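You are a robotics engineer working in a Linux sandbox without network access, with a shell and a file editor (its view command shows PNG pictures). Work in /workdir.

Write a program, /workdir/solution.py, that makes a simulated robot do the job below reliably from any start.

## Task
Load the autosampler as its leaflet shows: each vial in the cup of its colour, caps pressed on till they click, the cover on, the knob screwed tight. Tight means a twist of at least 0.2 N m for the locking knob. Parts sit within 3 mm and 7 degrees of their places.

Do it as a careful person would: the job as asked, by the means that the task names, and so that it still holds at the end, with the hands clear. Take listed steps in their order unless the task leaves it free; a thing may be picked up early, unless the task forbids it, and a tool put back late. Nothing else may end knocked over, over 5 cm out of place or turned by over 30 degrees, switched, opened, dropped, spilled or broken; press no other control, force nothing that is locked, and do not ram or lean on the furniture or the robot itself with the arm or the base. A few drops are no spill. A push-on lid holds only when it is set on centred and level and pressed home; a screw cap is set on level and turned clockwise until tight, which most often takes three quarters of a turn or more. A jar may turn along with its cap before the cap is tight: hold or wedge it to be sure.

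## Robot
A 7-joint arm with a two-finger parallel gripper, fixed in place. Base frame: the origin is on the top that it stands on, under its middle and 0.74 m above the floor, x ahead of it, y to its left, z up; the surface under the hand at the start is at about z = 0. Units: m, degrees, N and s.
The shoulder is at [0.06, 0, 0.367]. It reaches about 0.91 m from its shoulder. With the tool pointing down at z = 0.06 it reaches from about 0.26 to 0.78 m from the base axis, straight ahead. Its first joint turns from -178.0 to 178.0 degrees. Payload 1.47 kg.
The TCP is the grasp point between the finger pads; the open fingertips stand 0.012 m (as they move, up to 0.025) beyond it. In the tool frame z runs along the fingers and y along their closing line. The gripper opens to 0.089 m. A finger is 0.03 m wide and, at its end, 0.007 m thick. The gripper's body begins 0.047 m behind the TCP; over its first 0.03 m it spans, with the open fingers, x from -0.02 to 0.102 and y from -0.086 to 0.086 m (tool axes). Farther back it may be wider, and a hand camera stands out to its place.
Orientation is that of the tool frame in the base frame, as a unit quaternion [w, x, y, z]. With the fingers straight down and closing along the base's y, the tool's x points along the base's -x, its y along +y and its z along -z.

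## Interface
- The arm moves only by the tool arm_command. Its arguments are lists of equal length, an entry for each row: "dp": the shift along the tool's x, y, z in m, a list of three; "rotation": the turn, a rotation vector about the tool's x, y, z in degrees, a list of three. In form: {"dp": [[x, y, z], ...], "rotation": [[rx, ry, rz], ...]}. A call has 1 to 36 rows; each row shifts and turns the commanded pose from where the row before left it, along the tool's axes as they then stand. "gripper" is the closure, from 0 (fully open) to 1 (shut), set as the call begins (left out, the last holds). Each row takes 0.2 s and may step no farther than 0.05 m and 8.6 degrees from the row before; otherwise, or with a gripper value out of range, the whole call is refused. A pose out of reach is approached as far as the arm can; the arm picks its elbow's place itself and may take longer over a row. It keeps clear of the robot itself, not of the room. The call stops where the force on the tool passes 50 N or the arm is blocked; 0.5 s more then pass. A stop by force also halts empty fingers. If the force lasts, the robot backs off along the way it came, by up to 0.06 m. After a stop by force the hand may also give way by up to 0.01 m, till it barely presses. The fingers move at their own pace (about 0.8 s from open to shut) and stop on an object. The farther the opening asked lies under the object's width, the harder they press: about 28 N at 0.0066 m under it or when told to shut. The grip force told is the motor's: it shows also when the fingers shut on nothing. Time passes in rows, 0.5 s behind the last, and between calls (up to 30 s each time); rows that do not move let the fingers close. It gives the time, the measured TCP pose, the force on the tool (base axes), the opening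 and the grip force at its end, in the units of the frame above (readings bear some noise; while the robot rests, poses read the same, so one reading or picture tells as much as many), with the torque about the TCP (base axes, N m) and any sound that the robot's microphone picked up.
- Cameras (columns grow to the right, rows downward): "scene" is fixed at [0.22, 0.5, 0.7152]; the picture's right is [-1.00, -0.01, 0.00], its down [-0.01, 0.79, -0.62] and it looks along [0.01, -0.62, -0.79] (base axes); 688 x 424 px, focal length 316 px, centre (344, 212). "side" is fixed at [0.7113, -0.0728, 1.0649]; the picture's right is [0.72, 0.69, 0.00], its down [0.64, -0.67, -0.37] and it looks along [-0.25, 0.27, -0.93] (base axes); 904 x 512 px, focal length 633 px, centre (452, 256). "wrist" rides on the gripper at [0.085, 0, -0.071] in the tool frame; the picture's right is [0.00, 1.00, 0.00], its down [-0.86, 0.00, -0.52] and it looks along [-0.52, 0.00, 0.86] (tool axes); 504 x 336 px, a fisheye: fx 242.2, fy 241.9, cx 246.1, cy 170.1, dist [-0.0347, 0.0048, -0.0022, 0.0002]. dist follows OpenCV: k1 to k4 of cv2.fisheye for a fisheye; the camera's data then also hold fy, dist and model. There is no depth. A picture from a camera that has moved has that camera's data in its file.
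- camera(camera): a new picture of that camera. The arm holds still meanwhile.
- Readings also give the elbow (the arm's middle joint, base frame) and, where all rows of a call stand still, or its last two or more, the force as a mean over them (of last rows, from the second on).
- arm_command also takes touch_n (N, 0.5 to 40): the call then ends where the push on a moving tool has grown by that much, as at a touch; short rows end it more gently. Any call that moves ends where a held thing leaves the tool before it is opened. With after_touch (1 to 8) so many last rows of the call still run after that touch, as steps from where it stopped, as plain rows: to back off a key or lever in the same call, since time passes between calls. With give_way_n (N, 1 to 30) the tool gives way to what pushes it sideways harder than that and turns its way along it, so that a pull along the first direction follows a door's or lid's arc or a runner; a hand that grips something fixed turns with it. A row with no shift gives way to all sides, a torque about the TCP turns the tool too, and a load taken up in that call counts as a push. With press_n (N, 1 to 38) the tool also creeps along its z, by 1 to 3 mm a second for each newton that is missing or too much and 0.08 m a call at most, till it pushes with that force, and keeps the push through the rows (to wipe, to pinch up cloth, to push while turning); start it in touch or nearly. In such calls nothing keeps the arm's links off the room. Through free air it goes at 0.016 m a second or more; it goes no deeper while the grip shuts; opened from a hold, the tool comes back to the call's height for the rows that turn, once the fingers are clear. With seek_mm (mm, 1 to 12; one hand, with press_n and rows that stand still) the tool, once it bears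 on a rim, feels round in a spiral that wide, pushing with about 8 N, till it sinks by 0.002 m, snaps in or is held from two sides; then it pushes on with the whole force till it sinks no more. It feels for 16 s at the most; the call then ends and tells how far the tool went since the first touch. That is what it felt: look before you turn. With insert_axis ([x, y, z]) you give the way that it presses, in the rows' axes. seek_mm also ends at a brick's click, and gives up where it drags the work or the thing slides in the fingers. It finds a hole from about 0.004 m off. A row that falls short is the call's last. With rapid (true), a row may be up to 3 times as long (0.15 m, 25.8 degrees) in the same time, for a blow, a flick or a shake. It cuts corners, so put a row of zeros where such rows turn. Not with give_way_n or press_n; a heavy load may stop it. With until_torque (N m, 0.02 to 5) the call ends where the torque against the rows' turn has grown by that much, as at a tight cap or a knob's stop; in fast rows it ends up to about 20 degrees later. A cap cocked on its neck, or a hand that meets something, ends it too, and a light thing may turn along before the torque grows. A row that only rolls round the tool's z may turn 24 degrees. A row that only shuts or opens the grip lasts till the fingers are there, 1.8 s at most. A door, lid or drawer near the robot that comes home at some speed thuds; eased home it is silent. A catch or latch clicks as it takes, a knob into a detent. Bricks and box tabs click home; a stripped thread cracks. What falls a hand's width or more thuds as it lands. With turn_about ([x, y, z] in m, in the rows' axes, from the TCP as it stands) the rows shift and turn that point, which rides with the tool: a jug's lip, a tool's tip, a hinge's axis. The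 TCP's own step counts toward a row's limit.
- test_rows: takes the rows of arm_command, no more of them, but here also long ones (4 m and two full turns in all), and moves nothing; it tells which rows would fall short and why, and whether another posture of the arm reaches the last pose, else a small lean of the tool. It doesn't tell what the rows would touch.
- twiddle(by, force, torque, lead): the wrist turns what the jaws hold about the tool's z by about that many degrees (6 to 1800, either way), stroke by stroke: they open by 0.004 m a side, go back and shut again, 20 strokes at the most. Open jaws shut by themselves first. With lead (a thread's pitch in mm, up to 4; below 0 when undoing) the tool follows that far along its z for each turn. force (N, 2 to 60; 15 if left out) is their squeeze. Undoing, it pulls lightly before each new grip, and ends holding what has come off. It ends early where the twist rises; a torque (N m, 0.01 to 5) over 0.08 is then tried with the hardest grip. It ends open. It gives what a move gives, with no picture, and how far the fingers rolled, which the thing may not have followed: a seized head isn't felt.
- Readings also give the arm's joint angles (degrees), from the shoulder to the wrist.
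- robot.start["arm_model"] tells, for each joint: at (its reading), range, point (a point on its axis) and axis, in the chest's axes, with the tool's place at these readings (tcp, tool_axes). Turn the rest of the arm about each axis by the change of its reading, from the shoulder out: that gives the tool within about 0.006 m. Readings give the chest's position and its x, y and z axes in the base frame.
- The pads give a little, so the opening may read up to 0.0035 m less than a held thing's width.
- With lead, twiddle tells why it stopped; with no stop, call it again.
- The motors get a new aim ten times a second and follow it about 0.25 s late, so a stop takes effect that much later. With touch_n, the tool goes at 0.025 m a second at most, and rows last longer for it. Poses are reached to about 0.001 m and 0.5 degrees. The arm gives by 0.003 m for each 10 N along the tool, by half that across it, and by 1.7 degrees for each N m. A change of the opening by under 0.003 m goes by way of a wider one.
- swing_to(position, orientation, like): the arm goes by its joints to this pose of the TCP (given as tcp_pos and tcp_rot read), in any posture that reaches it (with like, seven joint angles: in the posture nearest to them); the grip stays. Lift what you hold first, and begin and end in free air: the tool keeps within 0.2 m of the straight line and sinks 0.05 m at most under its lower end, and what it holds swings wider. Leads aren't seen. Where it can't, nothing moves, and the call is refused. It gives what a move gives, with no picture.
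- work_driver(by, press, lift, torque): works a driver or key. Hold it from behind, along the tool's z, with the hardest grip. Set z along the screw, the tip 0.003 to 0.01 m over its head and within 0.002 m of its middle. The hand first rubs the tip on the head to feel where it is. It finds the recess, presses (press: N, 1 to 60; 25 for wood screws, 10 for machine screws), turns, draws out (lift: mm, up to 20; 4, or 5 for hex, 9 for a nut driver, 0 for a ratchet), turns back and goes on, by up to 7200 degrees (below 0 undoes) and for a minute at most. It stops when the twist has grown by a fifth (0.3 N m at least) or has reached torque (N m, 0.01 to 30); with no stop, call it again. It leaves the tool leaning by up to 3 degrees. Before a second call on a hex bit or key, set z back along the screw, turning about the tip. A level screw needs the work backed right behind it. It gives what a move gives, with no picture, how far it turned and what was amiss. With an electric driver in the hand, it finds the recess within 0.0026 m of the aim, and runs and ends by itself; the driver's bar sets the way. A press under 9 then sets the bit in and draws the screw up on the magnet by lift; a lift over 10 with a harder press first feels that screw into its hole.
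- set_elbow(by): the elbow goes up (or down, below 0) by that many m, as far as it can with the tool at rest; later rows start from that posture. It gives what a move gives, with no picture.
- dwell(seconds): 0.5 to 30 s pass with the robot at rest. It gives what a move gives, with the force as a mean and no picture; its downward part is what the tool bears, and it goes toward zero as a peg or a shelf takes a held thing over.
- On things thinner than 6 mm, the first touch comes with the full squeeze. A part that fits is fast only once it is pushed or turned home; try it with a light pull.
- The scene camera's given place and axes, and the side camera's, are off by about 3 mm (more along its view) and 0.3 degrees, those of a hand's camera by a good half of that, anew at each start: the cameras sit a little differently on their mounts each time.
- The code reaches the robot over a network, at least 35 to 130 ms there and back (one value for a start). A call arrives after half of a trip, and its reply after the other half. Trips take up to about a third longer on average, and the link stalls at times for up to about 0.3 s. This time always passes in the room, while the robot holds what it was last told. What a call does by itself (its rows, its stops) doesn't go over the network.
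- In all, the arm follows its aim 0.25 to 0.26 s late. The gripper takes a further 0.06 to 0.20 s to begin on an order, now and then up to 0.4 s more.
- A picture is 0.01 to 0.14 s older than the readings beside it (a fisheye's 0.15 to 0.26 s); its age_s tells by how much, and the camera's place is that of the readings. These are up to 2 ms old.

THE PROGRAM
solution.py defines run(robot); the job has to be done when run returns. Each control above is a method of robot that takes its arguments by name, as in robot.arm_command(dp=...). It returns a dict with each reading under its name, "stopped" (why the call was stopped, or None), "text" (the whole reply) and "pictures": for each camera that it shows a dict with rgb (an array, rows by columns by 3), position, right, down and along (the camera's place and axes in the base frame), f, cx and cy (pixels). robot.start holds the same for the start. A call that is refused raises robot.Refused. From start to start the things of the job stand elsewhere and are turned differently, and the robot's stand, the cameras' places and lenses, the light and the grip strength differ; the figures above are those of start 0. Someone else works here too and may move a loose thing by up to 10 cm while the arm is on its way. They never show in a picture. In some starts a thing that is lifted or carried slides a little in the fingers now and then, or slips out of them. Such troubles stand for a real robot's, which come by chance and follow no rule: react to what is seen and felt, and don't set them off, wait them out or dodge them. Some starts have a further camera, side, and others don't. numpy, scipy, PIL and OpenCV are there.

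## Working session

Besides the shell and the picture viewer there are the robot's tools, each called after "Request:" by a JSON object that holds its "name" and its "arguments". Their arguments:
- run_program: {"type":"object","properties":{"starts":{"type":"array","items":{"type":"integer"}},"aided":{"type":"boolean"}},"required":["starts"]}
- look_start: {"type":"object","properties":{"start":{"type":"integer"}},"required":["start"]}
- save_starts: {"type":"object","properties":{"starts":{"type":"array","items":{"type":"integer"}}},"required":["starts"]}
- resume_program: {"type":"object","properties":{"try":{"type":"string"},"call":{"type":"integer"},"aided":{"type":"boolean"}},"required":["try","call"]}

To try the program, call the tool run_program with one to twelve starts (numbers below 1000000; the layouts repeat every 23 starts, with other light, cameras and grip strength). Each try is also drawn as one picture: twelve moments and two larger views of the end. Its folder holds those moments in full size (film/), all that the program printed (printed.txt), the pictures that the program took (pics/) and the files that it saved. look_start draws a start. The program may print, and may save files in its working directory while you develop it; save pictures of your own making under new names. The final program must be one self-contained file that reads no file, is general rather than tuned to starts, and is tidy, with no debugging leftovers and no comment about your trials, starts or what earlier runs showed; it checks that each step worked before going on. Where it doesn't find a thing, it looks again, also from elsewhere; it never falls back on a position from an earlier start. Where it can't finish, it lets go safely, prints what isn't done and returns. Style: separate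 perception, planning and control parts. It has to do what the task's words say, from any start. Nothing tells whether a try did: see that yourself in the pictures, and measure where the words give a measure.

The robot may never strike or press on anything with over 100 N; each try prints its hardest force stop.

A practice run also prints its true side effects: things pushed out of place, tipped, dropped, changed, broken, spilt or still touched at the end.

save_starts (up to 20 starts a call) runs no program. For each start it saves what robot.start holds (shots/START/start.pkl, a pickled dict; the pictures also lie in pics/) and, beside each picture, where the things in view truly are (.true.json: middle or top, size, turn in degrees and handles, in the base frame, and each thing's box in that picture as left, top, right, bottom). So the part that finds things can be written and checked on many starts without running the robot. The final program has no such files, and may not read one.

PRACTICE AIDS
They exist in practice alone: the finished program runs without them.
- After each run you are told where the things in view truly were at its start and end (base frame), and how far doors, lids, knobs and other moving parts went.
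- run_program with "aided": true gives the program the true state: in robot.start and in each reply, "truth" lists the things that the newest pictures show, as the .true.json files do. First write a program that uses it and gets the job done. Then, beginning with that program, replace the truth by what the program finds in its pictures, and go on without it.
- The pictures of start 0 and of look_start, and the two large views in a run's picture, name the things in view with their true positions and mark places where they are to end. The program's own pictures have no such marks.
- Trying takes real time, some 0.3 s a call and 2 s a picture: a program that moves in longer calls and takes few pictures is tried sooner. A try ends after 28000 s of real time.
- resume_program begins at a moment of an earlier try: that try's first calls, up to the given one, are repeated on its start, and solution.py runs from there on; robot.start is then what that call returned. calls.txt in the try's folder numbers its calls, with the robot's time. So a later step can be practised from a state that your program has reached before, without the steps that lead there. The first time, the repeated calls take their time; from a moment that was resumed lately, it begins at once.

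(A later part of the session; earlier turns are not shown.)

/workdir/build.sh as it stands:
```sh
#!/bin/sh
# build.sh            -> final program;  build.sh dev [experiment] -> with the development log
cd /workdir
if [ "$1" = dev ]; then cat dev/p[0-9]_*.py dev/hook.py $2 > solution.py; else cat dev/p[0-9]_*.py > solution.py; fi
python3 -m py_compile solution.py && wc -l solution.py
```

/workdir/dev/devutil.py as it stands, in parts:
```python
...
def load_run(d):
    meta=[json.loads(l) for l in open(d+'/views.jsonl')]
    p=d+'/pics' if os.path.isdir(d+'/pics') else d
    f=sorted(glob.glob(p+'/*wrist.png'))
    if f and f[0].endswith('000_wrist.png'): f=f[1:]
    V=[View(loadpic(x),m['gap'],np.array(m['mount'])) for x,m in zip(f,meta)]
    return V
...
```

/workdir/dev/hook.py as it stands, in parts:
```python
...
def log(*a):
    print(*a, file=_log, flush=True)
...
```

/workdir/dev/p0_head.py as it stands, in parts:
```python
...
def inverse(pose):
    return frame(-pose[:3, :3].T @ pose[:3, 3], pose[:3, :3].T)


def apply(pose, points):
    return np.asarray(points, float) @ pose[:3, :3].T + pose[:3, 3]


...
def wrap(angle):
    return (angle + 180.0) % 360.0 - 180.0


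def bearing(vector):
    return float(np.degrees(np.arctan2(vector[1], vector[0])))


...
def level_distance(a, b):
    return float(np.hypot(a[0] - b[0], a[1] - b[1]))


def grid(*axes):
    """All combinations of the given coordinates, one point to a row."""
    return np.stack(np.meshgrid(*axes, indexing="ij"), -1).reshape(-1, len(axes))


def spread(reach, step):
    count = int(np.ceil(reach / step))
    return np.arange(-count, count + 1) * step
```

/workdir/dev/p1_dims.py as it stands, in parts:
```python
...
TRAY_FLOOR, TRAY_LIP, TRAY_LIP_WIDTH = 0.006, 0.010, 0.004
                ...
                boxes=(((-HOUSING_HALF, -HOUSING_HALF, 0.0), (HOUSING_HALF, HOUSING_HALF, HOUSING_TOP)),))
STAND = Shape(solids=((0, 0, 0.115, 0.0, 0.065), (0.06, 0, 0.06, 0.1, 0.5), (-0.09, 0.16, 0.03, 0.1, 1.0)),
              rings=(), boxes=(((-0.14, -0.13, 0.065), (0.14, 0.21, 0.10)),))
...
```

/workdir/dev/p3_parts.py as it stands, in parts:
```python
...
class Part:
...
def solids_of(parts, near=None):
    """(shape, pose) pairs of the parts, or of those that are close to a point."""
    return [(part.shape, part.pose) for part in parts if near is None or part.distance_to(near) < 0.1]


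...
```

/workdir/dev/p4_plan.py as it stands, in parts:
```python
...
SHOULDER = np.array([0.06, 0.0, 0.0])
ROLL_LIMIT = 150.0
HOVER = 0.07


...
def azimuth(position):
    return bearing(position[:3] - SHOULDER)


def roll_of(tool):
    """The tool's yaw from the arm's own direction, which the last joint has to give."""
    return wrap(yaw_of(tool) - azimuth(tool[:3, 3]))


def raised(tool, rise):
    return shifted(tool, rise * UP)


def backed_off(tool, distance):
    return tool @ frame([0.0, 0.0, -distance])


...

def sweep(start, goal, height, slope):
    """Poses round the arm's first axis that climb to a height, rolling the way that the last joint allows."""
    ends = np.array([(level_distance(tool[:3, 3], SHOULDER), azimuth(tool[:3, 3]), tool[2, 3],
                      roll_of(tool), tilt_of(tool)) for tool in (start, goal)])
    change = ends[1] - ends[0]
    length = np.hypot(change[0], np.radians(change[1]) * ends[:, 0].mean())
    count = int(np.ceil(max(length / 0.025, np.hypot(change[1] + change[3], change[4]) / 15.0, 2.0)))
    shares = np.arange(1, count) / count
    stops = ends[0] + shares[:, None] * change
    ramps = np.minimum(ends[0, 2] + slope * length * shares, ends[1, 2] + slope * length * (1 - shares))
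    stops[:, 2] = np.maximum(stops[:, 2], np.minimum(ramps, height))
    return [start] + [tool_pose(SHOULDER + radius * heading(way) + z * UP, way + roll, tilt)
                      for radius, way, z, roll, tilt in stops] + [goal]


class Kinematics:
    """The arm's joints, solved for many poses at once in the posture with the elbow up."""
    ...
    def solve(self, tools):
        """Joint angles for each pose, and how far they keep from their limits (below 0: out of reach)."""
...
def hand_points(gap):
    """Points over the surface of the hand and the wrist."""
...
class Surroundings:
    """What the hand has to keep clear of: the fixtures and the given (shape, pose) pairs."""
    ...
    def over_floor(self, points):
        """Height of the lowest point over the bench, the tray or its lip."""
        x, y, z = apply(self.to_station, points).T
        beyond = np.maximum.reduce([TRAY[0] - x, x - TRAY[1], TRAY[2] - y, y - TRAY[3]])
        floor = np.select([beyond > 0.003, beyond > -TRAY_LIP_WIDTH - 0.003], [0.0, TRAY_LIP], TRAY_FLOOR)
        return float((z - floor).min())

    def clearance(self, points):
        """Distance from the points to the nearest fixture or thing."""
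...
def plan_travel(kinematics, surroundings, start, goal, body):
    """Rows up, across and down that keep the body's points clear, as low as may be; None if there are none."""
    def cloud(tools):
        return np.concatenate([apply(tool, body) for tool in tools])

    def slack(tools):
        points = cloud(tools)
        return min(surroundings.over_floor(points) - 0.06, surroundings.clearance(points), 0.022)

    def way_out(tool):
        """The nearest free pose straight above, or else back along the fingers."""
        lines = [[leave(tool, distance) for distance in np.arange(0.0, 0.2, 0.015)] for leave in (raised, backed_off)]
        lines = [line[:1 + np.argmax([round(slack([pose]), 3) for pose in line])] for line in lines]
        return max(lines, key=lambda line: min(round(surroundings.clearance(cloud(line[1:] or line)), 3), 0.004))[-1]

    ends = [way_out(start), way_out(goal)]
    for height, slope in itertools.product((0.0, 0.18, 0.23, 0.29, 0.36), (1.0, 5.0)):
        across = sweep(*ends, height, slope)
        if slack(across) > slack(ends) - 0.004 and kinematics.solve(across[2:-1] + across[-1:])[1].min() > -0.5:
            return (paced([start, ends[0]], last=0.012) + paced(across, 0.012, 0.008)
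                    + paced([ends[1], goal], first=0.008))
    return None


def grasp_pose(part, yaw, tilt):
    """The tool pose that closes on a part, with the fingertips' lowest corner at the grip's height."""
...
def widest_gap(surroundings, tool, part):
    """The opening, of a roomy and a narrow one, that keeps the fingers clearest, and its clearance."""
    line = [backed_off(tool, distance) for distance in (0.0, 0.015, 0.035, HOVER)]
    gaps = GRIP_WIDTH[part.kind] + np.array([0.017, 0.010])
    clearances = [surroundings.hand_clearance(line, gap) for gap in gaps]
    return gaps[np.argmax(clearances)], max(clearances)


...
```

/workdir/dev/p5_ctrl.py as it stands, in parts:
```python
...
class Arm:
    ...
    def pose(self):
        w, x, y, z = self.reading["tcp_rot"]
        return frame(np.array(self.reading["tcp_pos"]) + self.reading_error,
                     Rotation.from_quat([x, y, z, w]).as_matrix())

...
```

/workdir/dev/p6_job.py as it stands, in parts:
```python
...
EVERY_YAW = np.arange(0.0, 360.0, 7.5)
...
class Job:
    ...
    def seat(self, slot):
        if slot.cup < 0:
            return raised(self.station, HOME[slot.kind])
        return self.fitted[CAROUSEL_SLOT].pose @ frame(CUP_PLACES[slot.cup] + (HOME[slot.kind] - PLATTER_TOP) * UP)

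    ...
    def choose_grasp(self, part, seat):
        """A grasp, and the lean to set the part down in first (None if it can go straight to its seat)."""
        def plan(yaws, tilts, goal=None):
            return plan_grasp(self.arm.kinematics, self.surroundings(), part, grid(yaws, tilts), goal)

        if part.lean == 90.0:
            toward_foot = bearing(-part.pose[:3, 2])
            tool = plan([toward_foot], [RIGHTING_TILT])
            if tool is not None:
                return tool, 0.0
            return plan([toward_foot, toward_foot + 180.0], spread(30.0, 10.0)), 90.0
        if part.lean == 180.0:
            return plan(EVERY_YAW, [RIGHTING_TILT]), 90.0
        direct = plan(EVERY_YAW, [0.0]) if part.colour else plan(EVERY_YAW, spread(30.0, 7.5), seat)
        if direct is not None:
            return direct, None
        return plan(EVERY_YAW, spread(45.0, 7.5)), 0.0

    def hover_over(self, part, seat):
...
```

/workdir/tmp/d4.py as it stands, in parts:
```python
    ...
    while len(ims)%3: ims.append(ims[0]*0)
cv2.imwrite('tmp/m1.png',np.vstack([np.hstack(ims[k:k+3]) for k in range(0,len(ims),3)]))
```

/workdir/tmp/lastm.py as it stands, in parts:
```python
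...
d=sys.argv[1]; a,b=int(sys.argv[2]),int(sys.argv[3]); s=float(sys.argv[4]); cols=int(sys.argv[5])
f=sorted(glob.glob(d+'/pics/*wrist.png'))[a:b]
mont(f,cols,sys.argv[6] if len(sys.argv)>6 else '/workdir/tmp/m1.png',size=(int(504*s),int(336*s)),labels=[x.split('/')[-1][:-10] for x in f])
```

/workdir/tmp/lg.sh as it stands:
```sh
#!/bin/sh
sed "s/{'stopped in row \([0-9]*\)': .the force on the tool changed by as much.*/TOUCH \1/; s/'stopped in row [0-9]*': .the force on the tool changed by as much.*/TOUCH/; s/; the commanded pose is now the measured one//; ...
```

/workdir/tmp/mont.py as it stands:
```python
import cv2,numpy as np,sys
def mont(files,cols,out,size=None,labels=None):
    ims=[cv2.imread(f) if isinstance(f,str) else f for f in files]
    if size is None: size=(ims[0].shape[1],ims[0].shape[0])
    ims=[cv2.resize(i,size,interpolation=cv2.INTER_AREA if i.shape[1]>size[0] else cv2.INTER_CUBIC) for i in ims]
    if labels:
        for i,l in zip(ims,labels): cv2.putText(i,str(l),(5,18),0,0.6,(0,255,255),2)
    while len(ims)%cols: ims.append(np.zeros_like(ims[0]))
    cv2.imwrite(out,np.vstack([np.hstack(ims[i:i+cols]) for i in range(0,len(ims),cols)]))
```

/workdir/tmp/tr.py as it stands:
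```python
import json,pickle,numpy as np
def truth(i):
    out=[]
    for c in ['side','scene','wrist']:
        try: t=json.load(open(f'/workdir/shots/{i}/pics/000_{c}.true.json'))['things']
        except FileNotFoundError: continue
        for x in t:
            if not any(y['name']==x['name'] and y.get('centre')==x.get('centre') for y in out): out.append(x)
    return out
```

```bash
cd /workdir; sed -i 's/(-0.09, 0.16, 0.03, 0.1, 1.0)/(-0.11, 0.17, 0.03, 0.1, 1.0)/' dev/p1_dims.py; cat > tmp/d5.py <<'E'
exec(open('/workdir/dev/devutil.py').read())
R=pickle.load(open('tmp/scene.pkl','rb'))
i=21; st,M,P=R[i]; P=[Part(*p) for p in P]; K=Kinematics(pickle.load(open(f'shots/{i}/start.pkl','rb')))
p=min((p for p in P if p.label==('cap','red')),key=lambda p:level_distance(p.middle,SHOULDER)); print(apply(inverse(st),p.middle), bearing(st[:2,0]), azimuth(p.middle))
W=Surroundings(st,solids_of(P)); out=[]
for yaw,tilt in grid(np.arange(-180,180,7.5),spread(52.5,7.5)):
    t=grasp_pose(p,yaw,tilt); m=K.solve([t,backed_off(t,HOVER)])[1].min()
    if m<2: continue
    for g in (0.0335,0.030):
        pts=np.concatenate([apply(backed_off(t,d),hand_points(g)) for d in (0,0.015,0.035,0.07)])
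        out.append((round(W.clearance(pts)*1e3,1),round(W.over_floor(pts)*1e3,1),yaw,tilt,g,round(m),round(roll_of(t))))
for o in sorted(out,reverse=True)[:14]: print([float(x) for x in o])
print(); 
for o in sorted([o for o in out if o[1]>0.5],reverse=True)[:6]: print([float(x) for x in o])
i=3; st,M,P=R[i]; P=[Part(*p) for p in P]; K=Kinematics(pickle.load(open(f'shots/{i}/start.pkl','rb'))); p=P[0]; seat=raised(st,0.048)
print('carousel turn',wrap(bearing(st[:2,0])-bearing(p.pose[:2,0])),azimuth(p.middle),azimuth(st[:3,3]))
for yaw,tilt in grid(np.arange(-180,180,15),spread(37.5,7.5)):
    t=grasp_pose(p,yaw,tilt); u=seat@inverse(p.pose)@t; m=K.solve([t,backed_off(t,HOVER),u,raised(u,0.126)])[1]
    if m[:2].min()>0: print(yaw,tilt,round(roll_of(t)),round(roll_of(u)),np.round(m))
E
python3 tmp/d5.py
```

```text
[ 0.2905 -0.2237  0.006 ] -135.10101243325315 58.93340593014668
[5.0, -7.6, 0.0, -30.0, 0.0335, 18.0, -58.0]
[3.2, -3.0, 0.0, -30.0, 0.03, 18.0, -58.0]
[2.9, -12.5, -15.0, -45.0, 0.0335, 26.0, -70.0]
[2.9, -12.5, -15.0, -45.0, 0.03, 26.0, -70.0]
[2.9, -29.2, -15.0, -52.5, 0.0335, 32.0, -69.0]
[2.9, -29.2, -15.0, -52.5, 0.03, 32.0, -69.0]
[1.3, 0.9, -15.0, -37.5, 0.03, 21.0, -71.0]
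[1.1, -7.6, 0.0, -22.5, 0.0335, 11.0, -58.0]
[1.0, -7.8, 0.0, -22.5, 0.03, 11.0, -58.0]
[0.9, 1.1, -15.0, -37.5, 0.0335, 21.0, -71.0]
[0.8, 1.8, -7.5, -30.0, 0.03, 17.0, -65.0]
[0.8, -7.8, 7.5, -30.0, 0.03, 19.0, -50.0]
[0.7, -2.8, -7.5, -30.0, 0.0335, 17.0, -65.0]
[0.7, -7.6, 7.5, -30.0, 0.0335, 19.0, -50.0]

[1.3, 0.9, -15.0, -37.5, 0.03, 21.0, -71.0]
[0.9, 1.1, -15.0, -37.5, 0.0335, 21.0, -71.0]
[0.8, 1.8, -7.5, -30.0, 0.03, 17.0, -65.0]
[-0.7, 0.9, -7.5, -37.5, 0.03, 22.0, -64.0]
[-3.6, 2.2, -22.5, -37.5, 0.03, 19.0, -79.0]
[-3.6, 1.8, -15.0, -30.0, 0.03, 14.0, -72.0]
carousel turn 170.94697611855253 64.6045153446768 55.06038923412875
-165.0 -37.5 130 -49 [ 2. 24. 33. 29.]
-150.0 -37.5 145 -34 [21. 39. 20. 14.]
-150.0 -30.0 145 -34 [12. 32. 36. 31.]
-135.0 -37.5 160 -19 [ 28.  47.   7. -12.]
-135.0 -30.0 160 -19 [21. 25. 30. 24.]
-135.0 -22.5 160 -19 [ 6. 12. 45. 39.]
-120.0 -37.5 175 -4 [ 4. 16. -4. -1.]
-105.0 -37.5 -170 11 [24. 35.  0. -1.]
-105.0 -30.0 -170 11 [ 4.  7. 28. 21.]
-90.0 -37.5 -154 26 [26. 44. 13.  4.]
-90.0 -30.0 -154 26 [19. 34. 33. 27.]
-90.0 -22.5 -155 26 [ 1. 20. 46. 41.]
-75.0 -37.5 -139 40 [16. 34. 26. 21.]
-75.0 -30.0 -139 41 [ 6. 27. 40. 35.]
15.0 37.5 -50 131 [ 2. 24. 11. 16.]
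30.0 30.0 -35 146 [12. 32.  3.  6.]
30.0 37.5 -35 146 [21. 39.  3.  7.]
45.0 22.5 -20 161 [ 6. 28. -7. -5.]
45.0 30.0 -20 161 [22. 41. -7. -5.]
45.0 37.5 -20 161 [ 28.  47.  -6. -12.]
60.0 22.5 -5 176 [11. 32. -1. -1.]
60.0 30.0 -5 176 [26. 45. -1. -1.]
60.0 37.5 -5 176 [34. 52. -1. -1.]
75.0 22.5 10 -169 [  9.  31. -12. -11.]
75.0 30.0 10 -169 [ 25.  44. -12. -11.]
75.0 37.5 10 -169 [ 32.  50. -12.  -1.]
90.0 22.5 25 -154 [ 1. 25. -2.  0.]
90.0 30.0 26 -154 [19. 38. -2. -0.]
90.0 37.5 26 -154 [26. 44. -2.  1.]
105.0 30.0 41 -139 [ 6. 27.  7. 10.]
105.0 37.5 41 -140 [16. 34.  7. 11.]
```

```bash
cd /workdir; python3 - <<'E'
s=open('dev/p4_plan.py').read()
s=s.replace("def sweep(start, goal, height, slope):","def sweep(start, goal, height, slope, pull):")
s=s.replace('''    """Poses round the arm's first axis that climb to a height, rolling the way that the last joint allows."""''','''    """Poses round the arm's first axis, rolling the way that its last joint allows.

    They climb to a height at a slope, and are pulled toward the radius at which the arm is most nimble.
    """''')
s=s.replace('''    stops[:, 2] = np.maximum(stops[:, 2], np.minimum(ramps, height))
''','''    stops[:, 2] = np.maximum(stops[:, 2], np.minimum(ramps, height))
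    stops[:, 0] += pull * np.minimum(1.0, 2.0 * np.sin(np.pi * shares)) * (NIMBLE_RADIUS - stops[:, 0])
''')
s=s.replace("np.hypot(change[1] + change[3], change[4]) / 15.0, 2.0)))","np.hypot(change[1] + change[3], change[4]) / 15.0, 2 + 24 * pull)))")
s=s.replace("HOVER = 0.07\n","NIMBLE_RADIUS = 0.42\nHOVER = 0.07\n")
s=s.replace('''    for height, slope in itertools.product((0.0, 0.18, 0.23, 0.29, 0.36), (1.0, 5.0)):
        across = sweep(*ends, height, slope)''','''    for pull, height, slope in itertools.product((0.0, 1.0), (0.0, 0.18, 0.23, 0.29, 0.36), (1.0, 5.0)):
        across = sweep(*ends, height, slope, pull)''')
s=s.replace("[beyond > 0.003, beyond > -TRAY_LIP_WIDTH - 0.003]","[beyond > 0.002, beyond > -TRAY_LIP_WIDTH - 0.002]")
s=s.replace("np.array([0.017, 0.010])","np.array([0.017, 0.011, 0.007])")
s=s.replace("The opening, of a roomy and a narrow one, that keeps","The opening that keeps")
open('dev/p4_plan.py','w').write(s)
s=open('dev/p6_job.py').read()
s=s.replace('''        return plan(EVERY_YAW, spread(45.0, 7.5)), 0.0
''','''        tool = plan(EVERY_YAW, spread(45.0, 7.5))
        return (plan(spread(180.0, 2.5), spread(45.0, 3.75)) if tool is None else tool), 0.0
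''')
open('dev/p6_job.py','w').write(s)
E
OMP_NUM_THREADS=1 python3 tmp/d3.py 3 21 22 16; sh build.sh dev
```

```text
3 7s R0.55 carousel r0.79 t-30 c9 None
21 8s R0.49 red cap r0.17 t-38 c3 0.0
22 7s R0.55 orange vial r0.83 t38 c8 0.0; blue cap r0.51 t0 c3 None
16 7s R0.54 blue cap r0.49 t0 c4 None
1606 solution.py
```

Request:
{"name": "run_program", "arguments": {"starts": [1,2,3,4,5,6,7,21], "aided": true}}

```text
start 1: the program ran to its end; ended at 249 s after 101 calls; force stops 0; side effects: none; picture: runs/020_start1/film.png
truly, at the start (base frame, m): vial carousel middle [0.655, -0.4, 0.039], turned 180.0 degrees; blank vial middle [0.771, -0.328, 0.032], turned -113.0 degrees; standard vial middle [0.517, -0.09, 0.026], turned 89.0 degrees; autosampler vial middle [0.713, -0.202, 0.032], turned -90.0 degrees; autosampler vial middle [0.427, -0.119, 0.026], turned 128.0 degrees; autosampler vial middle [0.669, -0.116, 0.026], turned 106.0 degrees; autosampler vial middle [0.66, -0.291, 0.032], turned -130.0 degrees; autosampler vial middle [0.76, -0.157, 0.026], turned -27.0 degrees; standard vial middle [0.475, -0.118, 0.026], turned 24.0 degrees; carousel cover middle [0.255, -0.4, 0.015], turned -180.0 degrees; snap cap middle [0.159, -0.103, 0.006], turned -90.0 degrees; snap cap middle [0.521, -0.224, 0.012], turned 34.0 degrees; snap cap middle [0.058, -0.215, 0.006], turned -114.0 degrees; snap cap middle [0.363, -0.142, 0.006], turned -31.0 degrees; snap cap middle [0.414, -0.238, 0.012], turned -111.0 degrees; snap cap middle [0.427, -0.055, 0.006], turned -132.0 degrees
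truly, at the end (base frame, m): vial carousel middle [0.45, -0.375, 0.081], turned -180.0 degrees; blank vial middle [0.771, -0.328, 0.032], turned -113.0 degrees; standard vial middle [0.517, -0.09, 0.026], turned 89.0 degrees; autosampler vial middle [0.713, -0.202, 0.032], turned -90.0 degrees; autosampler vial middle [0.427, -0.119, 0.026], turned 128.0 degrees; autosampler vial middle [0.347, -0.212, 0.032], turned 136.0 degrees; autosampler vial middle [0.66, -0.291, 0.032], turned -130.0 degrees; autosampler vial middle [0.76, -0.157, 0.026], turned -27.0 degrees; standard vial middle [0.475, -0.118, 0.026], turned 24.0 degrees; carousel cover middle [0.255, -0.4, 0.015], turned 180.0 degrees; snap cap middle [0.159, -0.103, 0.006], turned -90.0 degrees; snap cap middle [0.521, -0.224, 0.012], turned 34.0 degrees; snap cap middle [0.058, -0.215, 0.006], turned -114.0 degrees; snap cap middle [0.363, -0.142, 0.006], turned -31.0 degrees; snap cap middle [0.414, -0.238, 0.012], turned -111.0 degrees; snap cap middle [0.427, -0.055, 0.006], turned -132.0 degrees
white vial at cup 1: it is no longer there
white vial at cup 1: the arm cannot bring it to its seat
white vial at cup 1: it is no longer there
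white vial at cup 1: the fingers did not close on it

start 2: the program ran to its end; ended at 123 s after 45 calls; force stops 0; side effects: none; picture: runs/020_start2/film.png
truly, at the start (base frame, m): vial carousel middle [0.758, -0.15, 0.039], turned 75.0 degrees; blank vial middle [0.742, 0.046, 0.032], turned 6.0 degrees; standard vial middle [0.646, 0.05, 0.032], turned -77.0 degrees; autosampler vial middle [0.793, 0.028, 0.032], turned -180.0 degrees; autosampler vial middle [0.651, 0.114, 0.026], turned 1.0 degrees; autosampler vial middle [0.476, 0.039, 0.032], turned 141.0 degrees; autosampler vial middle [0.725, 0.193, 0.026], turned 173.0 degrees; autosampler vial middle [0.418, 0.163, 0.026], turned -121.0 degrees; standard vial middle [0.603, 0.133, 0.026], turned -87.0 degrees; carousel cover middle [0.305, -0.15, 0.015], turned 180.0 degrees; snap cap middle [0.408, 0.017, 0.012], turned 16.0 degrees; snap cap middle [0.635, -0.011, 0.012], turned -14.0 degrees; snap cap middle [0.096, -0.249, 0.006], turned -140.0 degrees; snap cap middle [0.194, -0.049, 0.012], turned 150.0 degrees; snap cap middle [0.562, 0.023, 0.012], turned 35.0 degrees; snap cap middle [0.113, -0.172, 0.006], turned 142.0 degrees
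truly, at the end (base frame, m): vial carousel middle [0.758, -0.15, 0.039], turned 75.0 degrees; blank vial middle [0.742, 0.046, 0.032], turned 6.0 degrees; standard vial middle [0.646, 0.05, 0.032], turned -77.0 degrees; autosampler vial middle [0.793, 0.028, 0.032], turned -180.0 degrees; autosampler vial middle [0.651, 0.114, 0.026], turned 1.0 degrees; autosampler vial middle [0.476, 0.039, 0.032], turned 141.0 degrees; autosampler vial middle [0.725, 0.193, 0.026], turned 173.0 degrees; autosampler vial middle [0.418, 0.163, 0.026], turned -121.0 degrees; standard vial middle [0.603, 0.133, 0.026], turned -87.0 degrees; carousel cover middle [0.305, -0.15, 0.015], turned 180.0 degrees; snap cap middle [0.408, 0.017, 0.012], turned 16.0 degrees; snap cap middle [0.635, -0.011, 0.012], turned -14.0 degrees; snap cap middle [0.096, -0.249, 0.006], turned -140.0 degrees; snap cap middle [0.194, -0.049, 0.012], turned 150.0 degrees; snap cap middle [0.562, 0.023, 0.012], turned 35.0 degrees; snap cap middle [0.113, -0.172, 0.006], turned 142.0 degrees
carousel: the robot refused: it found no way there; nothing moved
carousel: the robot refused: it found no way there; nothing moved
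carousel: the robot refused: it found no way there; nothing moved
carousel: the robot refused: it found no way there; nothing moved

start 3: the program ran to its end; ended at 973 s after 400 calls; force stops 0; side effects: none; picture: runs/020_start3/film.png
truly, at the start (base frame, m): vial carousel middle [0.401, 0.717, 0.039], turned 99.0 degrees; blank vial middle [0.474, 0.601, 0.032], turned 94.0 degrees; standard vial middle [0.074, 0.647, 0.026], turned -46.0 degrees; autosampler vial middle [0.11, 0.447, 0.026], turned 3.0 degrees; autosampler vial middle [0.269, 0.626, 0.032], turned 40.0 degrees; autosampler vial middle [0.429, 0.6, 0.032], turned 5.0 degrees; autosampler vial middle [0.115, 0.523, 0.026], turned 150.0 degrees; autosampler vial middle [0.118, 0.66, 0.026], turned -84.0 degrees; standard vial middle [0.248, 0.681, 0.032], turned -86.0 degrees; carousel cover middle [0.4, 0.255, 0.015], turned -90.0 degrees; snap cap middle [0.105, 0.386, 0.006], turned 22.0 degrees; snap cap middle [0.253, 0.568, 0.012], turned -59.0 degrees; snap cap middle [0.317, 0.151, 0.012], turned 100.0 degrees; snap cap middle [0.084, 0.24, 0.006], turned 156.0 degrees; snap cap middle [0.41, 0.042, 0.006], turned 80.0 degrees; snap cap middle [0.269, 0.324, 0.012], turned -120.0 degrees
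truly, at the end (base frame, m): vial carousel middle [0.375, 0.45, 0.081], turned -92.0 degrees; blank vial middle [0.315, 0.452, 0.082], turned 116.0 degrees; standard vial middle [0.334, 0.493, 0.082], turned -52.0 degrees; autosampler vial middle [0.374, 0.39, 0.082], turned -28.0 degrees; autosampler vial middle [0.416, 0.406, 0.082], turned -19.0 degrees; autosampler vial middle [0.435, 0.448, 0.082], turned -10.0 degrees; autosampler vial middle [0.419, 0.492, 0.082], turned 119.0 degrees; autosampler vial middle [0.377, 0.51, 0.082], turned -59.0 degrees; standard vial middle [0.331, 0.409, 0.082], turned -101.0 degrees; carousel cover middle [0.4, 0.255, 0.015], turned -90.0 degrees; snap cap middle [0.315, 0.452, 0.106], turned 3.0 degrees; snap cap middle [0.253, 0.568, 0.012], turned -59.0 degrees; snap cap middle [0.435, 0.448, 0.106], turned 123.0 degrees; snap cap middle [0.215, 0.512, 0.012], turned 30.0 degrees; snap cap middle [0.419, 0.492, 0.106], turned 116.0 degrees; snap cap middle [0.374, 0.39, 0.106], turned -144.0 degrees
blue cap at cup 6: the fingers did not close on it
blue cap at cup 7: it slipped out of the fingers
blue cap at cup 7: it does not go in
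blue cap at cup 7: it does not go in
blue cap at cup 7: it does not go in

start 4: the program ran to its end; ended at 513 s after 209 calls; force stops 0; side effects: none; picture: runs/020_start4/film.png
truly, at the start (base frame, m): vial carousel middle [0.705, -0.35, 0.039], turned 180.0 degrees; blank vial middle [0.554, -0.027, 0.026], turned 45.0 degrees; standard vial middle [0.645, -0.067, 0.026], turned 177.0 degrees; autosampler vial middle [0.516, -0.15, 0.032], turned -44.0 degrees; autosampler vial middle [0.82, -0.27, 0.032], turned 67.0 degrees; autosampler vial middle [0.549, -0.206, 0.032], turned -147.0 degrees; autosampler vial middle [0.776, -0.182, 0.032], turned -97.0 degrees; autosampler vial middle [0.602, -0.166, 0.032], turned -132.0 degrees; standard vial middle [0.703, -0.038, 0.026], turned -44.0 degrees; carousel cover middle [0.305, -0.35, 0.015], turned 180.0 degrees; snap cap middle [0.106, -0.357, 0.006], turned -80.0 degrees; snap cap middle [0.642, -0.184, 0.012], turned 91.0 degrees; snap cap middle [0.188, -0.403, 0.012], turned 46.0 degrees; snap cap middle [0.431, -0.048, 0.006], turned -85.0 degrees; snap cap middle [0.375, -0.083, 0.006], turned 175.0 degrees; snap cap middle [0.377, -0.028, 0.006], turned -147.0 degrees
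truly, at the end (base frame, m): vial carousel middle [0.5, -0.325, 0.081], turned -179.0 degrees; blank vial middle [0.5, -0.265, 0.082], turned 9.0 degrees; standard vial middle [0.458, -0.284, 0.082], turned 156.0 degrees; autosampler vial middle [0.441, -0.326, 0.082], turned -68.0 degrees; autosampler vial middle [0.82, -0.27, 0.032], turned 67.0 degrees; autosampler vial middle [0.549, -0.206, 0.032], turned -147.0 degrees; autosampler vial middle [0.776, -0.182, 0.032], turned -97.0 degrees; autosampler vial middle [0.602, -0.166, 0.032], turned -132.0 degrees; standard vial middle [0.703, -0.038, 0.026], turned -44.0 degrees; carousel cover middle [0.305, -0.35, 0.015], turned -180.0 degrees; snap cap middle [0.106, -0.357, 0.006], turned -80.0 degrees; snap cap middle [0.642, -0.184, 0.012], turned 92.0 degrees; snap cap middle [0.188, -0.403, 0.012], turned 46.0 degrees; snap cap middle [0.431, -0.048, 0.006], turned -85.0 degrees; snap cap middle [0.375, -0.083, 0.006], turned 175.0 degrees; snap cap middle [0.377, -0.028, 0.006], turned -147.0 degrees
carousel: it does not go in
green vial at cup 4: it is no longer there
green vial at cup 4: it is no longer there
green vial at cup 4: it is no longer there
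green vial at cup 4: it is no longer there

start 5: the program ran to its end; ended at 872 s after 338 calls; force stops 0; side effects: none; picture: runs/020_start5/film.png
truly, at the start (base frame, m): vial carousel middle [0.229, 0.405, 0.039], turned 80.0 degrees; blank vial middle [0.505, 0.219, 0.032], turned 170.0 degrees; standard vial middle [0.384, 0.207, 0.032], turned -10.0 degrees; autosampler vial middle [0.26, 0.266, 0.032], turned -129.0 degrees; autosampler vial middle [0.34, 0.129, 0.026], turned 145.0 degrees; autosampler vial middle [0.274, 0.217, 0.032], turned -171.0 degrees; autosampler vial middle [0.308, 0.279, 0.032], turned -15.0 degrees; autosampler vial middle [0.375, 0.052, 0.026], turned 157.0 degrees; standard vial middle [0.412, 0.263, 0.032], turned 21.0 degrees; carousel cover middle [0.645, 0.4, 0.015], turned 0.0 degrees; snap cap middle [0.503, 0.108, 0.006], turned 98.0 degrees; snap cap middle [0.727, 0.065, 0.006], turned 84.0 degrees; snap cap middle [0.457, 0.223, 0.012], turned 156.0 degrees; snap cap middle [0.549, 0.129, 0.006], turned -14.0 degrees; snap cap middle [0.807, 0.123, 0.006], turned 59.0 degrees; snap cap middle [0.392, 0.114, 0.006], turned -128.0 degrees
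truly, at the end (base frame, m): vial carousel middle [0.451, 0.375, 0.081], turned 0.0 degrees; blank vial middle [0.45, 0.315, 0.082], turned -175.0 degrees; standard vial middle [0.408, 0.333, 0.082], turned 5.0 degrees; autosampler vial middle [0.511, 0.375, 0.082], turned -144.0 degrees; autosampler vial middle [0.493, 0.417, 0.082], turned 159.0 degrees; autosampler vial middle [0.451, 0.436, 0.082], turned -163.0 degrees; autosampler vial middle [0.409, 0.418, 0.082], turned -53.0 degrees; autosampler vial middle [0.39, 0.375, 0.082], turned -164.0 degrees; standard vial middle [0.493, 0.333, 0.082], turned 117.0 degrees; carousel cover middle [0.451, 0.375, 0.123], turned 0.0 degrees; snap cap middle [0.45, 0.315, 0.106], turned 119.0 degrees; snap cap middle [0.408, 0.333, 0.106], turned 91.0 degrees; snap cap middle [0.511, 0.375, 0.106], turned 163.0 degrees; snap cap middle [0.451, 0.436, 0.106], turned 15.0 degrees; snap cap middle [0.39, 0.375, 0.107], turned 100.0 degrees; snap cap middle [0.409, 0.418, 0.106], turned -99.0 degrees

start 6: the program ran to its end; ended at 484 s after 217 calls; force stops 0; side effects: none; picture: runs/020_start6/film.png
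truly, at the start (base frame, m): vial carousel middle [0.746, 0.18, 0.039], turned -135.0 degrees; blank vial middle [0.438, 0.272, 0.026], turned -93.0 degrees; standard vial middle [0.527, 0.336, 0.011], turned -144.0 degrees; autosampler vial middle [0.548, 0.189, 0.032], turned 141.0 degrees; autosampler vial middle [0.411, 0.011, 0.032], turned 150.0 degrees; autosampler vial middle [0.45, 0.326, 0.026], turned -132.0 degrees; autosampler vial middle [0.525, 0.425, 0.026], turned 97.0 degrees; autosampler vial middle [0.829, 0.261, 0.032], turned 55.0 degrees; standard vial middle [0.656, 0.291, 0.032], turned -123.0 degrees; carousel cover middle [0.463, -0.103, 0.015], turned -135.0 degrees; snap cap middle [0.38, -0.207, 0.012], turned 106.0 degrees; snap cap middle [0.344, 0.073, 0.012], turned -59.0 degrees; snap cap middle [0.401, 0.24, 0.006], turned -161.0 degrees; snap cap middle [0.343, -0.151, 0.012], turned -30.0 degrees; snap cap middle [0.419, 0.2, 0.006], turned 37.0 degrees; snap cap middle [0.419, 0.112, 0.012], turned 45.0 degrees
truly, at the end (base frame, m): vial carousel middle [0.583, 0.053, 0.081], turned -135.0 degrees; blank vial middle [0.541, 0.095, 0.082], turned -122.0 degrees; standard vial middle [0.527, 0.336, 0.011], turned -144.0 degrees; autosampler vial middle [0.541, 0.011, 0.082], turned 110.0 degrees; autosampler vial middle [0.583, -0.008, 0.082], turned 120.0 degrees; autosampler vial middle [0.625, 0.01, 0.082], turned -170.0 degrees; autosampler vial middle [0.643, 0.053, 0.082], turned 44.0 degrees; autosampler vial middle [0.83, 0.261, 0.032], turned 55.0 degrees; standard vial middle [0.523, 0.054, 0.082], turned -154.0 degrees; carousel cover middle [0.463, -0.103, 0.015], turned -135.0 degrees; snap cap middle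 [0.38, -0.207, 0.012], turned 106.0 degrees; snap cap middle [0.344, 0.073, 0.012], turned -59.0 degrees; snap cap middle [0.401, 0.24, 0.006], turned -161.0 degrees; snap cap middle [0.343, -0.151, 0.012], turned -30.0 degrees; snap cap middle [0.419, 0.2, 0.006], turned 37.0 degrees; snap cap middle [0.419, 0.112, 0.012], turned 45.0 degrees
teal vial at cup 7: it is no longer there
teal vial at cup 7: it is no longer there
teal vial at cup 7: it is no longer there
teal vial at cup 7: it is no longer there

start 7: the program ran to its end; ended at 866 s after 326 calls; force stops 0; side effects: none; picture: runs/020_start7/film.png
truly, at the start (base frame, m): vial carousel middle [0.705, -0.25, 0.039], turned 180.0 degrees; blank vial middle [0.702, -0.047, 0.032], turned 48.0 degrees; standard vial middle [0.667, 0.037, 0.026], turned 133.0 degrees; autosampler vial middle [0.711, 0.081, 0.026], turned 85.0 degrees; autosampler vial middle [0.387, -0.056, 0.032], turned 117.0 degrees; autosampler vial middle [0.424, 0.04, 0.026], turned 125.0 degrees; autosampler vial middle [0.567, -0.085, 0.032], turned 11.0 degrees; autosampler vial middle [0.771, 0.057, 0.026], turned 85.0 degrees; standard vial middle [0.75, -0.05, 0.032], turned -70.0 degrees; carousel cover middle [0.305, -0.25, 0.015], turned 180.0 degrees; snap cap middle [0.52, -0.077, 0.012], turned -61.0 degrees; snap cap middle [0.099, -0.251, 0.006], turned -136.0 degrees; snap cap middle [0.329, 0.098, 0.006], turned 113.0 degrees; snap cap middle [0.186, -0.271, 0.012], turned -52.0 degrees; snap cap middle [0.458, -0.1, 0.012], turned -124.0 degrees; snap cap middle [0.54, 0.052, 0.006], turned 59.0 degrees
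truly, at the end (base frame, m): vial carousel middle [0.5, -0.225, 0.081], turned 179.0 degrees; blank vial middle [0.501, -0.164, 0.082], turned 17.0 degrees; standard vial middle [0.543, -0.183, 0.082], turned 140.0 degrees; autosampler vial middle [0.44, -0.225, 0.082], turned 48.0 degrees; autosampler vial middle [0.457, -0.267, 0.082], turned 131.0 degrees; autosampler vial middle [0.499, -0.285, 0.082], turned 87.0 degrees; autosampler vial middle [0.542, -0.268, 0.082], turned -9.0 degrees; autosampler vial middle [0.561, -0.226, 0.082], turned 56.0 degrees; standard vial middle [0.459, -0.182, 0.082], turned -86.0 degrees; carousel cover middle [0.5, -0.224, 0.123], turned -1.0 degrees; snap cap middle [0.501, -0.164, 0.106], turned -77.0 degrees; snap cap middle [0.543, -0.183, 0.106], turned -76.0 degrees; snap cap middle [0.561, -0.226, 0.106], turned 68.0 degrees; snap cap middle [0.542, -0.268, 0.106], turned 6.0 degrees; snap cap middle [0.44, -0.225, 0.106], turned 122.0 degrees; snap cap middle [0.499, -0.285, 0.106], turned 20.0 degrees

start 21: the program ran to its end; ended at 399 s after 163 calls; force stops 0; side effects: none; picture: runs/020_start21/film.png
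truly, at the start (base frame, m): vial carousel middle [0.675, 0.322, 0.039], turned -135.0 degrees; blank vial middle [0.612, 0.416, 0.032], turned 1.0 degrees; standard vial middle [0.462, 0.528, 0.026], turned -83.0 degrees; autosampler vial middle [0.634, 0.498, 0.032], turned -124.0 degrees; autosampler vial middle [0.342, 0.372, 0.026], turned -109.0 degrees; autosampler vial middle [0.434, 0.318, 0.032], turned 46.0 degrees; autosampler vial middle [0.512, 0.365, 0.032], turned 135.0 degrees; autosampler vial middle [0.734, 0.417, 0.032], turned -33.0 degrees; standard vial middle [0.343, 0.258, 0.032], turned 139.0 degrees; carousel cover middle [0.392, 0.039, 0.015], turned -135.0 degrees; snap cap middle [0.409, 0.35, 0.012], turned -88.0 degrees; snap cap middle [0.149, 0.148, 0.006], turned -165.0 degrees; snap cap middle [0.416, 0.466, 0.006], turned -59.0 degrees; snap cap middle [0.385, 0.3, 0.012], turned -129.0 degrees; snap cap middle [0.197, 0.205, 0.006], turned -110.0 degrees; snap cap middle [0.289, 0.192, 0.012], turned 159.0 degrees
truly, at the end (base frame, m): vial carousel middle [0.513, 0.194, 0.081], turned -136.0 degrees; blank vial middle [0.471, 0.237, 0.082], turned -30.0 degrees; standard vial middle [0.462, 0.528, 0.026], turned -83.0 degrees; autosampler vial middle [0.634, 0.498, 0.032], turned -124.0 degrees; autosampler vial middle [0.342, 0.372, 0.026], turned -109.0 degrees; autosampler vial middle [0.434, 0.318, 0.032], turned 46.0 degrees; autosampler vial middle [0.512, 0.365, 0.032], turned 135.0 degrees; autosampler vial middle [0.734, 0.417, 0.032], turned -33.0 degrees; standard vial middle [0.453, 0.196, 0.082], turned 123.0 degrees; carousel cover middle [0.392, 0.039, 0.015], turned -135.0 degrees; snap cap middle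 [0.409, 0.35, 0.012], turned -88.0 degrees; snap cap middle [0.149, 0.148, 0.006], turned -165.0 degrees; snap cap middle [0.416, 0.466, 0.006], turned -59.0 degrees; snap cap middle [0.385, 0.3, 0.012], turned -129.0 degrees; snap cap middle [0.197, 0.205, 0.006], turned -110.0 degrees; snap cap middle [0.289, 0.192, 0.012], turned 159.0 degrees
yellow vial at cup 3: it is no longer there
yellow vial at cup 3: it is no longer there
yellow vial at cup 3: it is no longer there
yellow vial at cup 3: it is no longer there
```

```bash
cd /workdir; ls -l --time-style=full-iso runs/020_start3/log.txt | cut -c30-70; sh tmp/lg.sh runs/020_start2 170 | sed -n '/SLOT/,$p' | head -6; echo; sh tmp/lg.sh runs/020_start1 150 | grep -B4 -E "TROUBLE" | grep -v rerr; for s in 4 6 21; do sh tmp/lg.sh runs/020_start$s 150 | grep -B2 -m1 "no longer"; done
```

```text
5 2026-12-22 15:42:47.374774784 +0000 run
SLOT carousel
 #34 112.9 n1 {'gripper': 0.431} -> [ 109.1 -195.1 234.2] r-45 t-10.0 F [-0.1 -0.4 -0.1] g51.0/0 q3=-32 
 #35 115.9 n11 -> [ 108.7 -195.7 299.3] r-45 t-10.0 F [0.1 0.2 0.3] g51.0/0 q3=-27 
TROUBLE the robot refused: it found no way there; nothing moved
SLOT carousel
 #36 116.8 n1 {'gripper': 0.431} -> [ 108.6 -195.6 299.2] r-45 t-10.0 F [-0. -0.1 0.1] g51.0/0 q3=-27 

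SLOT white vial at cup 1
 #53 153.8 n1 {'gripper': 0.558} -> [ 413. -377. 203.9] r48 t10.2 F [ 0.1 0. -0.1] g39.0/0 q3=-2 
 #54 158.2 n19 -> [ 746.3 -317.6 126.4] r2 t22.4 F [0. 0. 0.1] g39.0/0 q3=-8 
TROUBLE it is no longer there
--
 #73 193.1 n9 {'touch_n': 3.0} -> [ 458.4 -321.1 126.4] r1 t3.2 F [-0.1 0.3 0.5] g21.5/28 q3=-20 TOUCH 2
 #74 194.3 n10 {'touch_n': 7.0} -> [ 458.3 -321. 126.1] r1 t3.1 F [-0.6 0.2 -0.1] g21.5/29 q3=-20 TOUCH 3
 #75 200.7 n3 {'press_n': 8.0, 'seek_mm': 4.0} -> [ 462.1 -323.7 106. ] r1 t3.1 F [-0.6 0. 5.8] g21.5/27 q3=-18 {'the tool went since the first touch'
 #76 202.5 n6 -> [ 462.9 -324.2 127.3] r1 t3.3 F [-0. 0.1 -0.2] g21.5/28 q3=-20 
TROUBLE the arm cannot bring it to its seat
--
SLOT white vial at cup 1
 #81 214.2 n1 {'gripper': 0.558} -> [ 359.3 -218.9 101.4] r6 t3.1 F [ 0. -0.1 0.1] g39.7/0 q3=-19 
 #82 216.8 n10 -> [ 351.6 -214.7 126. ] r-1 t0.1 F [ 0.1 -0.3 0.2] g39.7/0 q3=-24 
TROUBLE it is no longer there
--
 #98 243.2 n13 {'touch_n': 4.0} -> [437.4 -78.2 49.8] r-56 t-0.0 F [ 0.1 -0. -0.1] g39.7/0 q3=-10 
 #99 244.4 n1 {'gripper': 1.0} -> [437.3 -78.2 49.7] r-56 t-0.0 F [ 0.4 -0. -0.2] g0.0/23 q3=-10 
 #100 245.8 n1 {'gripper': 0.554} -> [437.3 -78.2 49.7] r-56 t-0.0 F [-0.1 0.1 -0.2] g39.8/0 q3=-10 
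 #101 248.6 n11 -> [437.8 -78.3 120.1] r-56 t-0.0 F [-0.2 0.3 0. ] g39.8/0 q3=-19 
TROUBLE the fingers did not close on it
 #126 334.8 n23 -> [ 784.8 -251.3 121.5] r-3 t29.9 F [ 0.1 -0.1 -0. ] g39.7/0 q3=-4 
 #127 picture 35 rerr [ 1.3 -0.5 0.1] pose-aim [0.2 2.2 0.2]
TROUBLE it is no longer there
 #135 312.4 n16 -> [792. 250.1 120.3] r-4 t30.1 F [ 0.2 -0.2 -0.1] g39.7/0 q3=4 
 #136 picture 39 rerr [ 0.9 -0.7 0.1] pose-aim [-0.5 -0.1 -0.8]
TROUBLE it is no longer there
 #81 212.8 n22 -> [616. 487.2 125.7] r-3 t14.9 F [ 0.1 -0.1 0.1] g39.5/0 q3=-1 
 #82 picture 27 rerr [ 0.1 -0.7 0.1] pose-aim [-1.3 1.3 -0.8]
TROUBLE it is no longer there
```

```bash
cd /workdir; cat > tmp/pic.py <<'E'
# pic.py out scale cols RUN:n[,n..][:x,y,z,half] ...   (picture numbers as in log.txt)
exec(open('/workdir/dev/devutil.py').read())
ims=[];labs=[]; sc=float(sys.argv[1]); cols=int(sys.argv[2])
for a in sys.argv[3:]:
    p=a.split(':'); d='runs/'+p[0]
    f=[x for x in sorted(glob.glob(d+'/pics/*wrist.png')) if not x.endswith('000_wrist.png')]
    n=len(open(d+'/views.jsonl').readlines()); f=f[-n:]
    for k in p[1].split(','):
        im=cv2.imread(f[int(k)-1])
        if len(p)>2: x0,y0,x1,y1=map(int,p[2].split(',')); im=im[y0:y1,x0:x1]
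        im=cv2.resize(im,None,fx=sc,fy=sc,interpolation=cv2.INTER_CUBIC); cv2.putText(im,p[0][4:].replace('start','s')+':'+k,(2,12),0,0.45,(0,255,255),1); ims.append(im)
while len(ims)%cols: ims.append(ims[0]*0)
cv2.imwrite('tmp/m1.png',np.vstack([np.hstack(ims[k:k+cols]) for k in range(0,len(ims),cols)]))
E
sh tmp/lg.sh runs/020_start1 150 | grep -E "picture|held|TROUBLE" | sed -n '21,40p' | cut -c1-110; python3 tmp/pic.py 1.5 5 020_start1:21,24,25,26,27:170,70,330,250 020_start4:35:170,70,330,250 020_start6:39:170,70,330,250 020_start21:27:170,70,330,250 020_start1:30,31:170,70,330,250
```

```text
 #52 picture 20 rerr [ 1.1 -0.7 -0. ] pose-aim [ 0.6 -0.4 0.1]
 #55 picture 21 rerr [ 1.1 -0.6 0. ] pose-aim [ 0.5 -0. 1.1]
TROUBLE it is no longer there
 #57 picture 22 rerr [ 0.9 -0.9 -0. ] pose-aim [-0.8 -0.4 -0.3]
 #59 picture 23 rerr [ 0.9 -0.4 0.2] pose-aim [-0. 0.1 0.6]
 #62 picture 24 rerr [ 0.9 -0.7 0.2] pose-aim [-0.1 -0.1 0.6]
 #65 picture 25 rerr [ 0.8 -0.6 -0.1] pose-aim [-0.2 0.5 -0.4]
 #69 picture 26 rerr [ 1. -0.8 -0.1] pose-aim [ 0.2 0.5 -0.6]
 #71 picture 27 rerr [ 1. -0.8 -0. ] pose-aim [ 0.4 0.3 -0.3]
held white vial was [-0.7 0.2 49.4] d [-10.5 -0.2 -6.7] rot [-0. -3.2 -0. ] score 0.54
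TROUBLE the arm cannot bring it to its seat
 #83 picture 28 rerr [ 1.2 -0.7 0.1] pose-aim [-0.3 0.9 0.1]
TROUBLE it is no longer there
 #85 picture 29 rerr [ 0.9 -0.5 -0.3] pose-aim [ 0.8 -0.7 -0.2]
 #87 picture 30 rerr [ 0.9 -0.7 -0.1] pose-aim [ 0.3 -0.3 0.9]
 #90 picture 31 rerr [ 0.8 -0.3 0.3] pose-aim [-0.5 0.5 -0.5]
 #93 picture 32 rerr [ 0.9 -0.9 -0.3] pose-aim [-0. 0.3 -1.2]
 #96 picture 33 rerr [ 0.9 -0.5 -0.2] pose-aim [-0.2 0.8 1.6]
TROUBLE the fingers did not close on it
```

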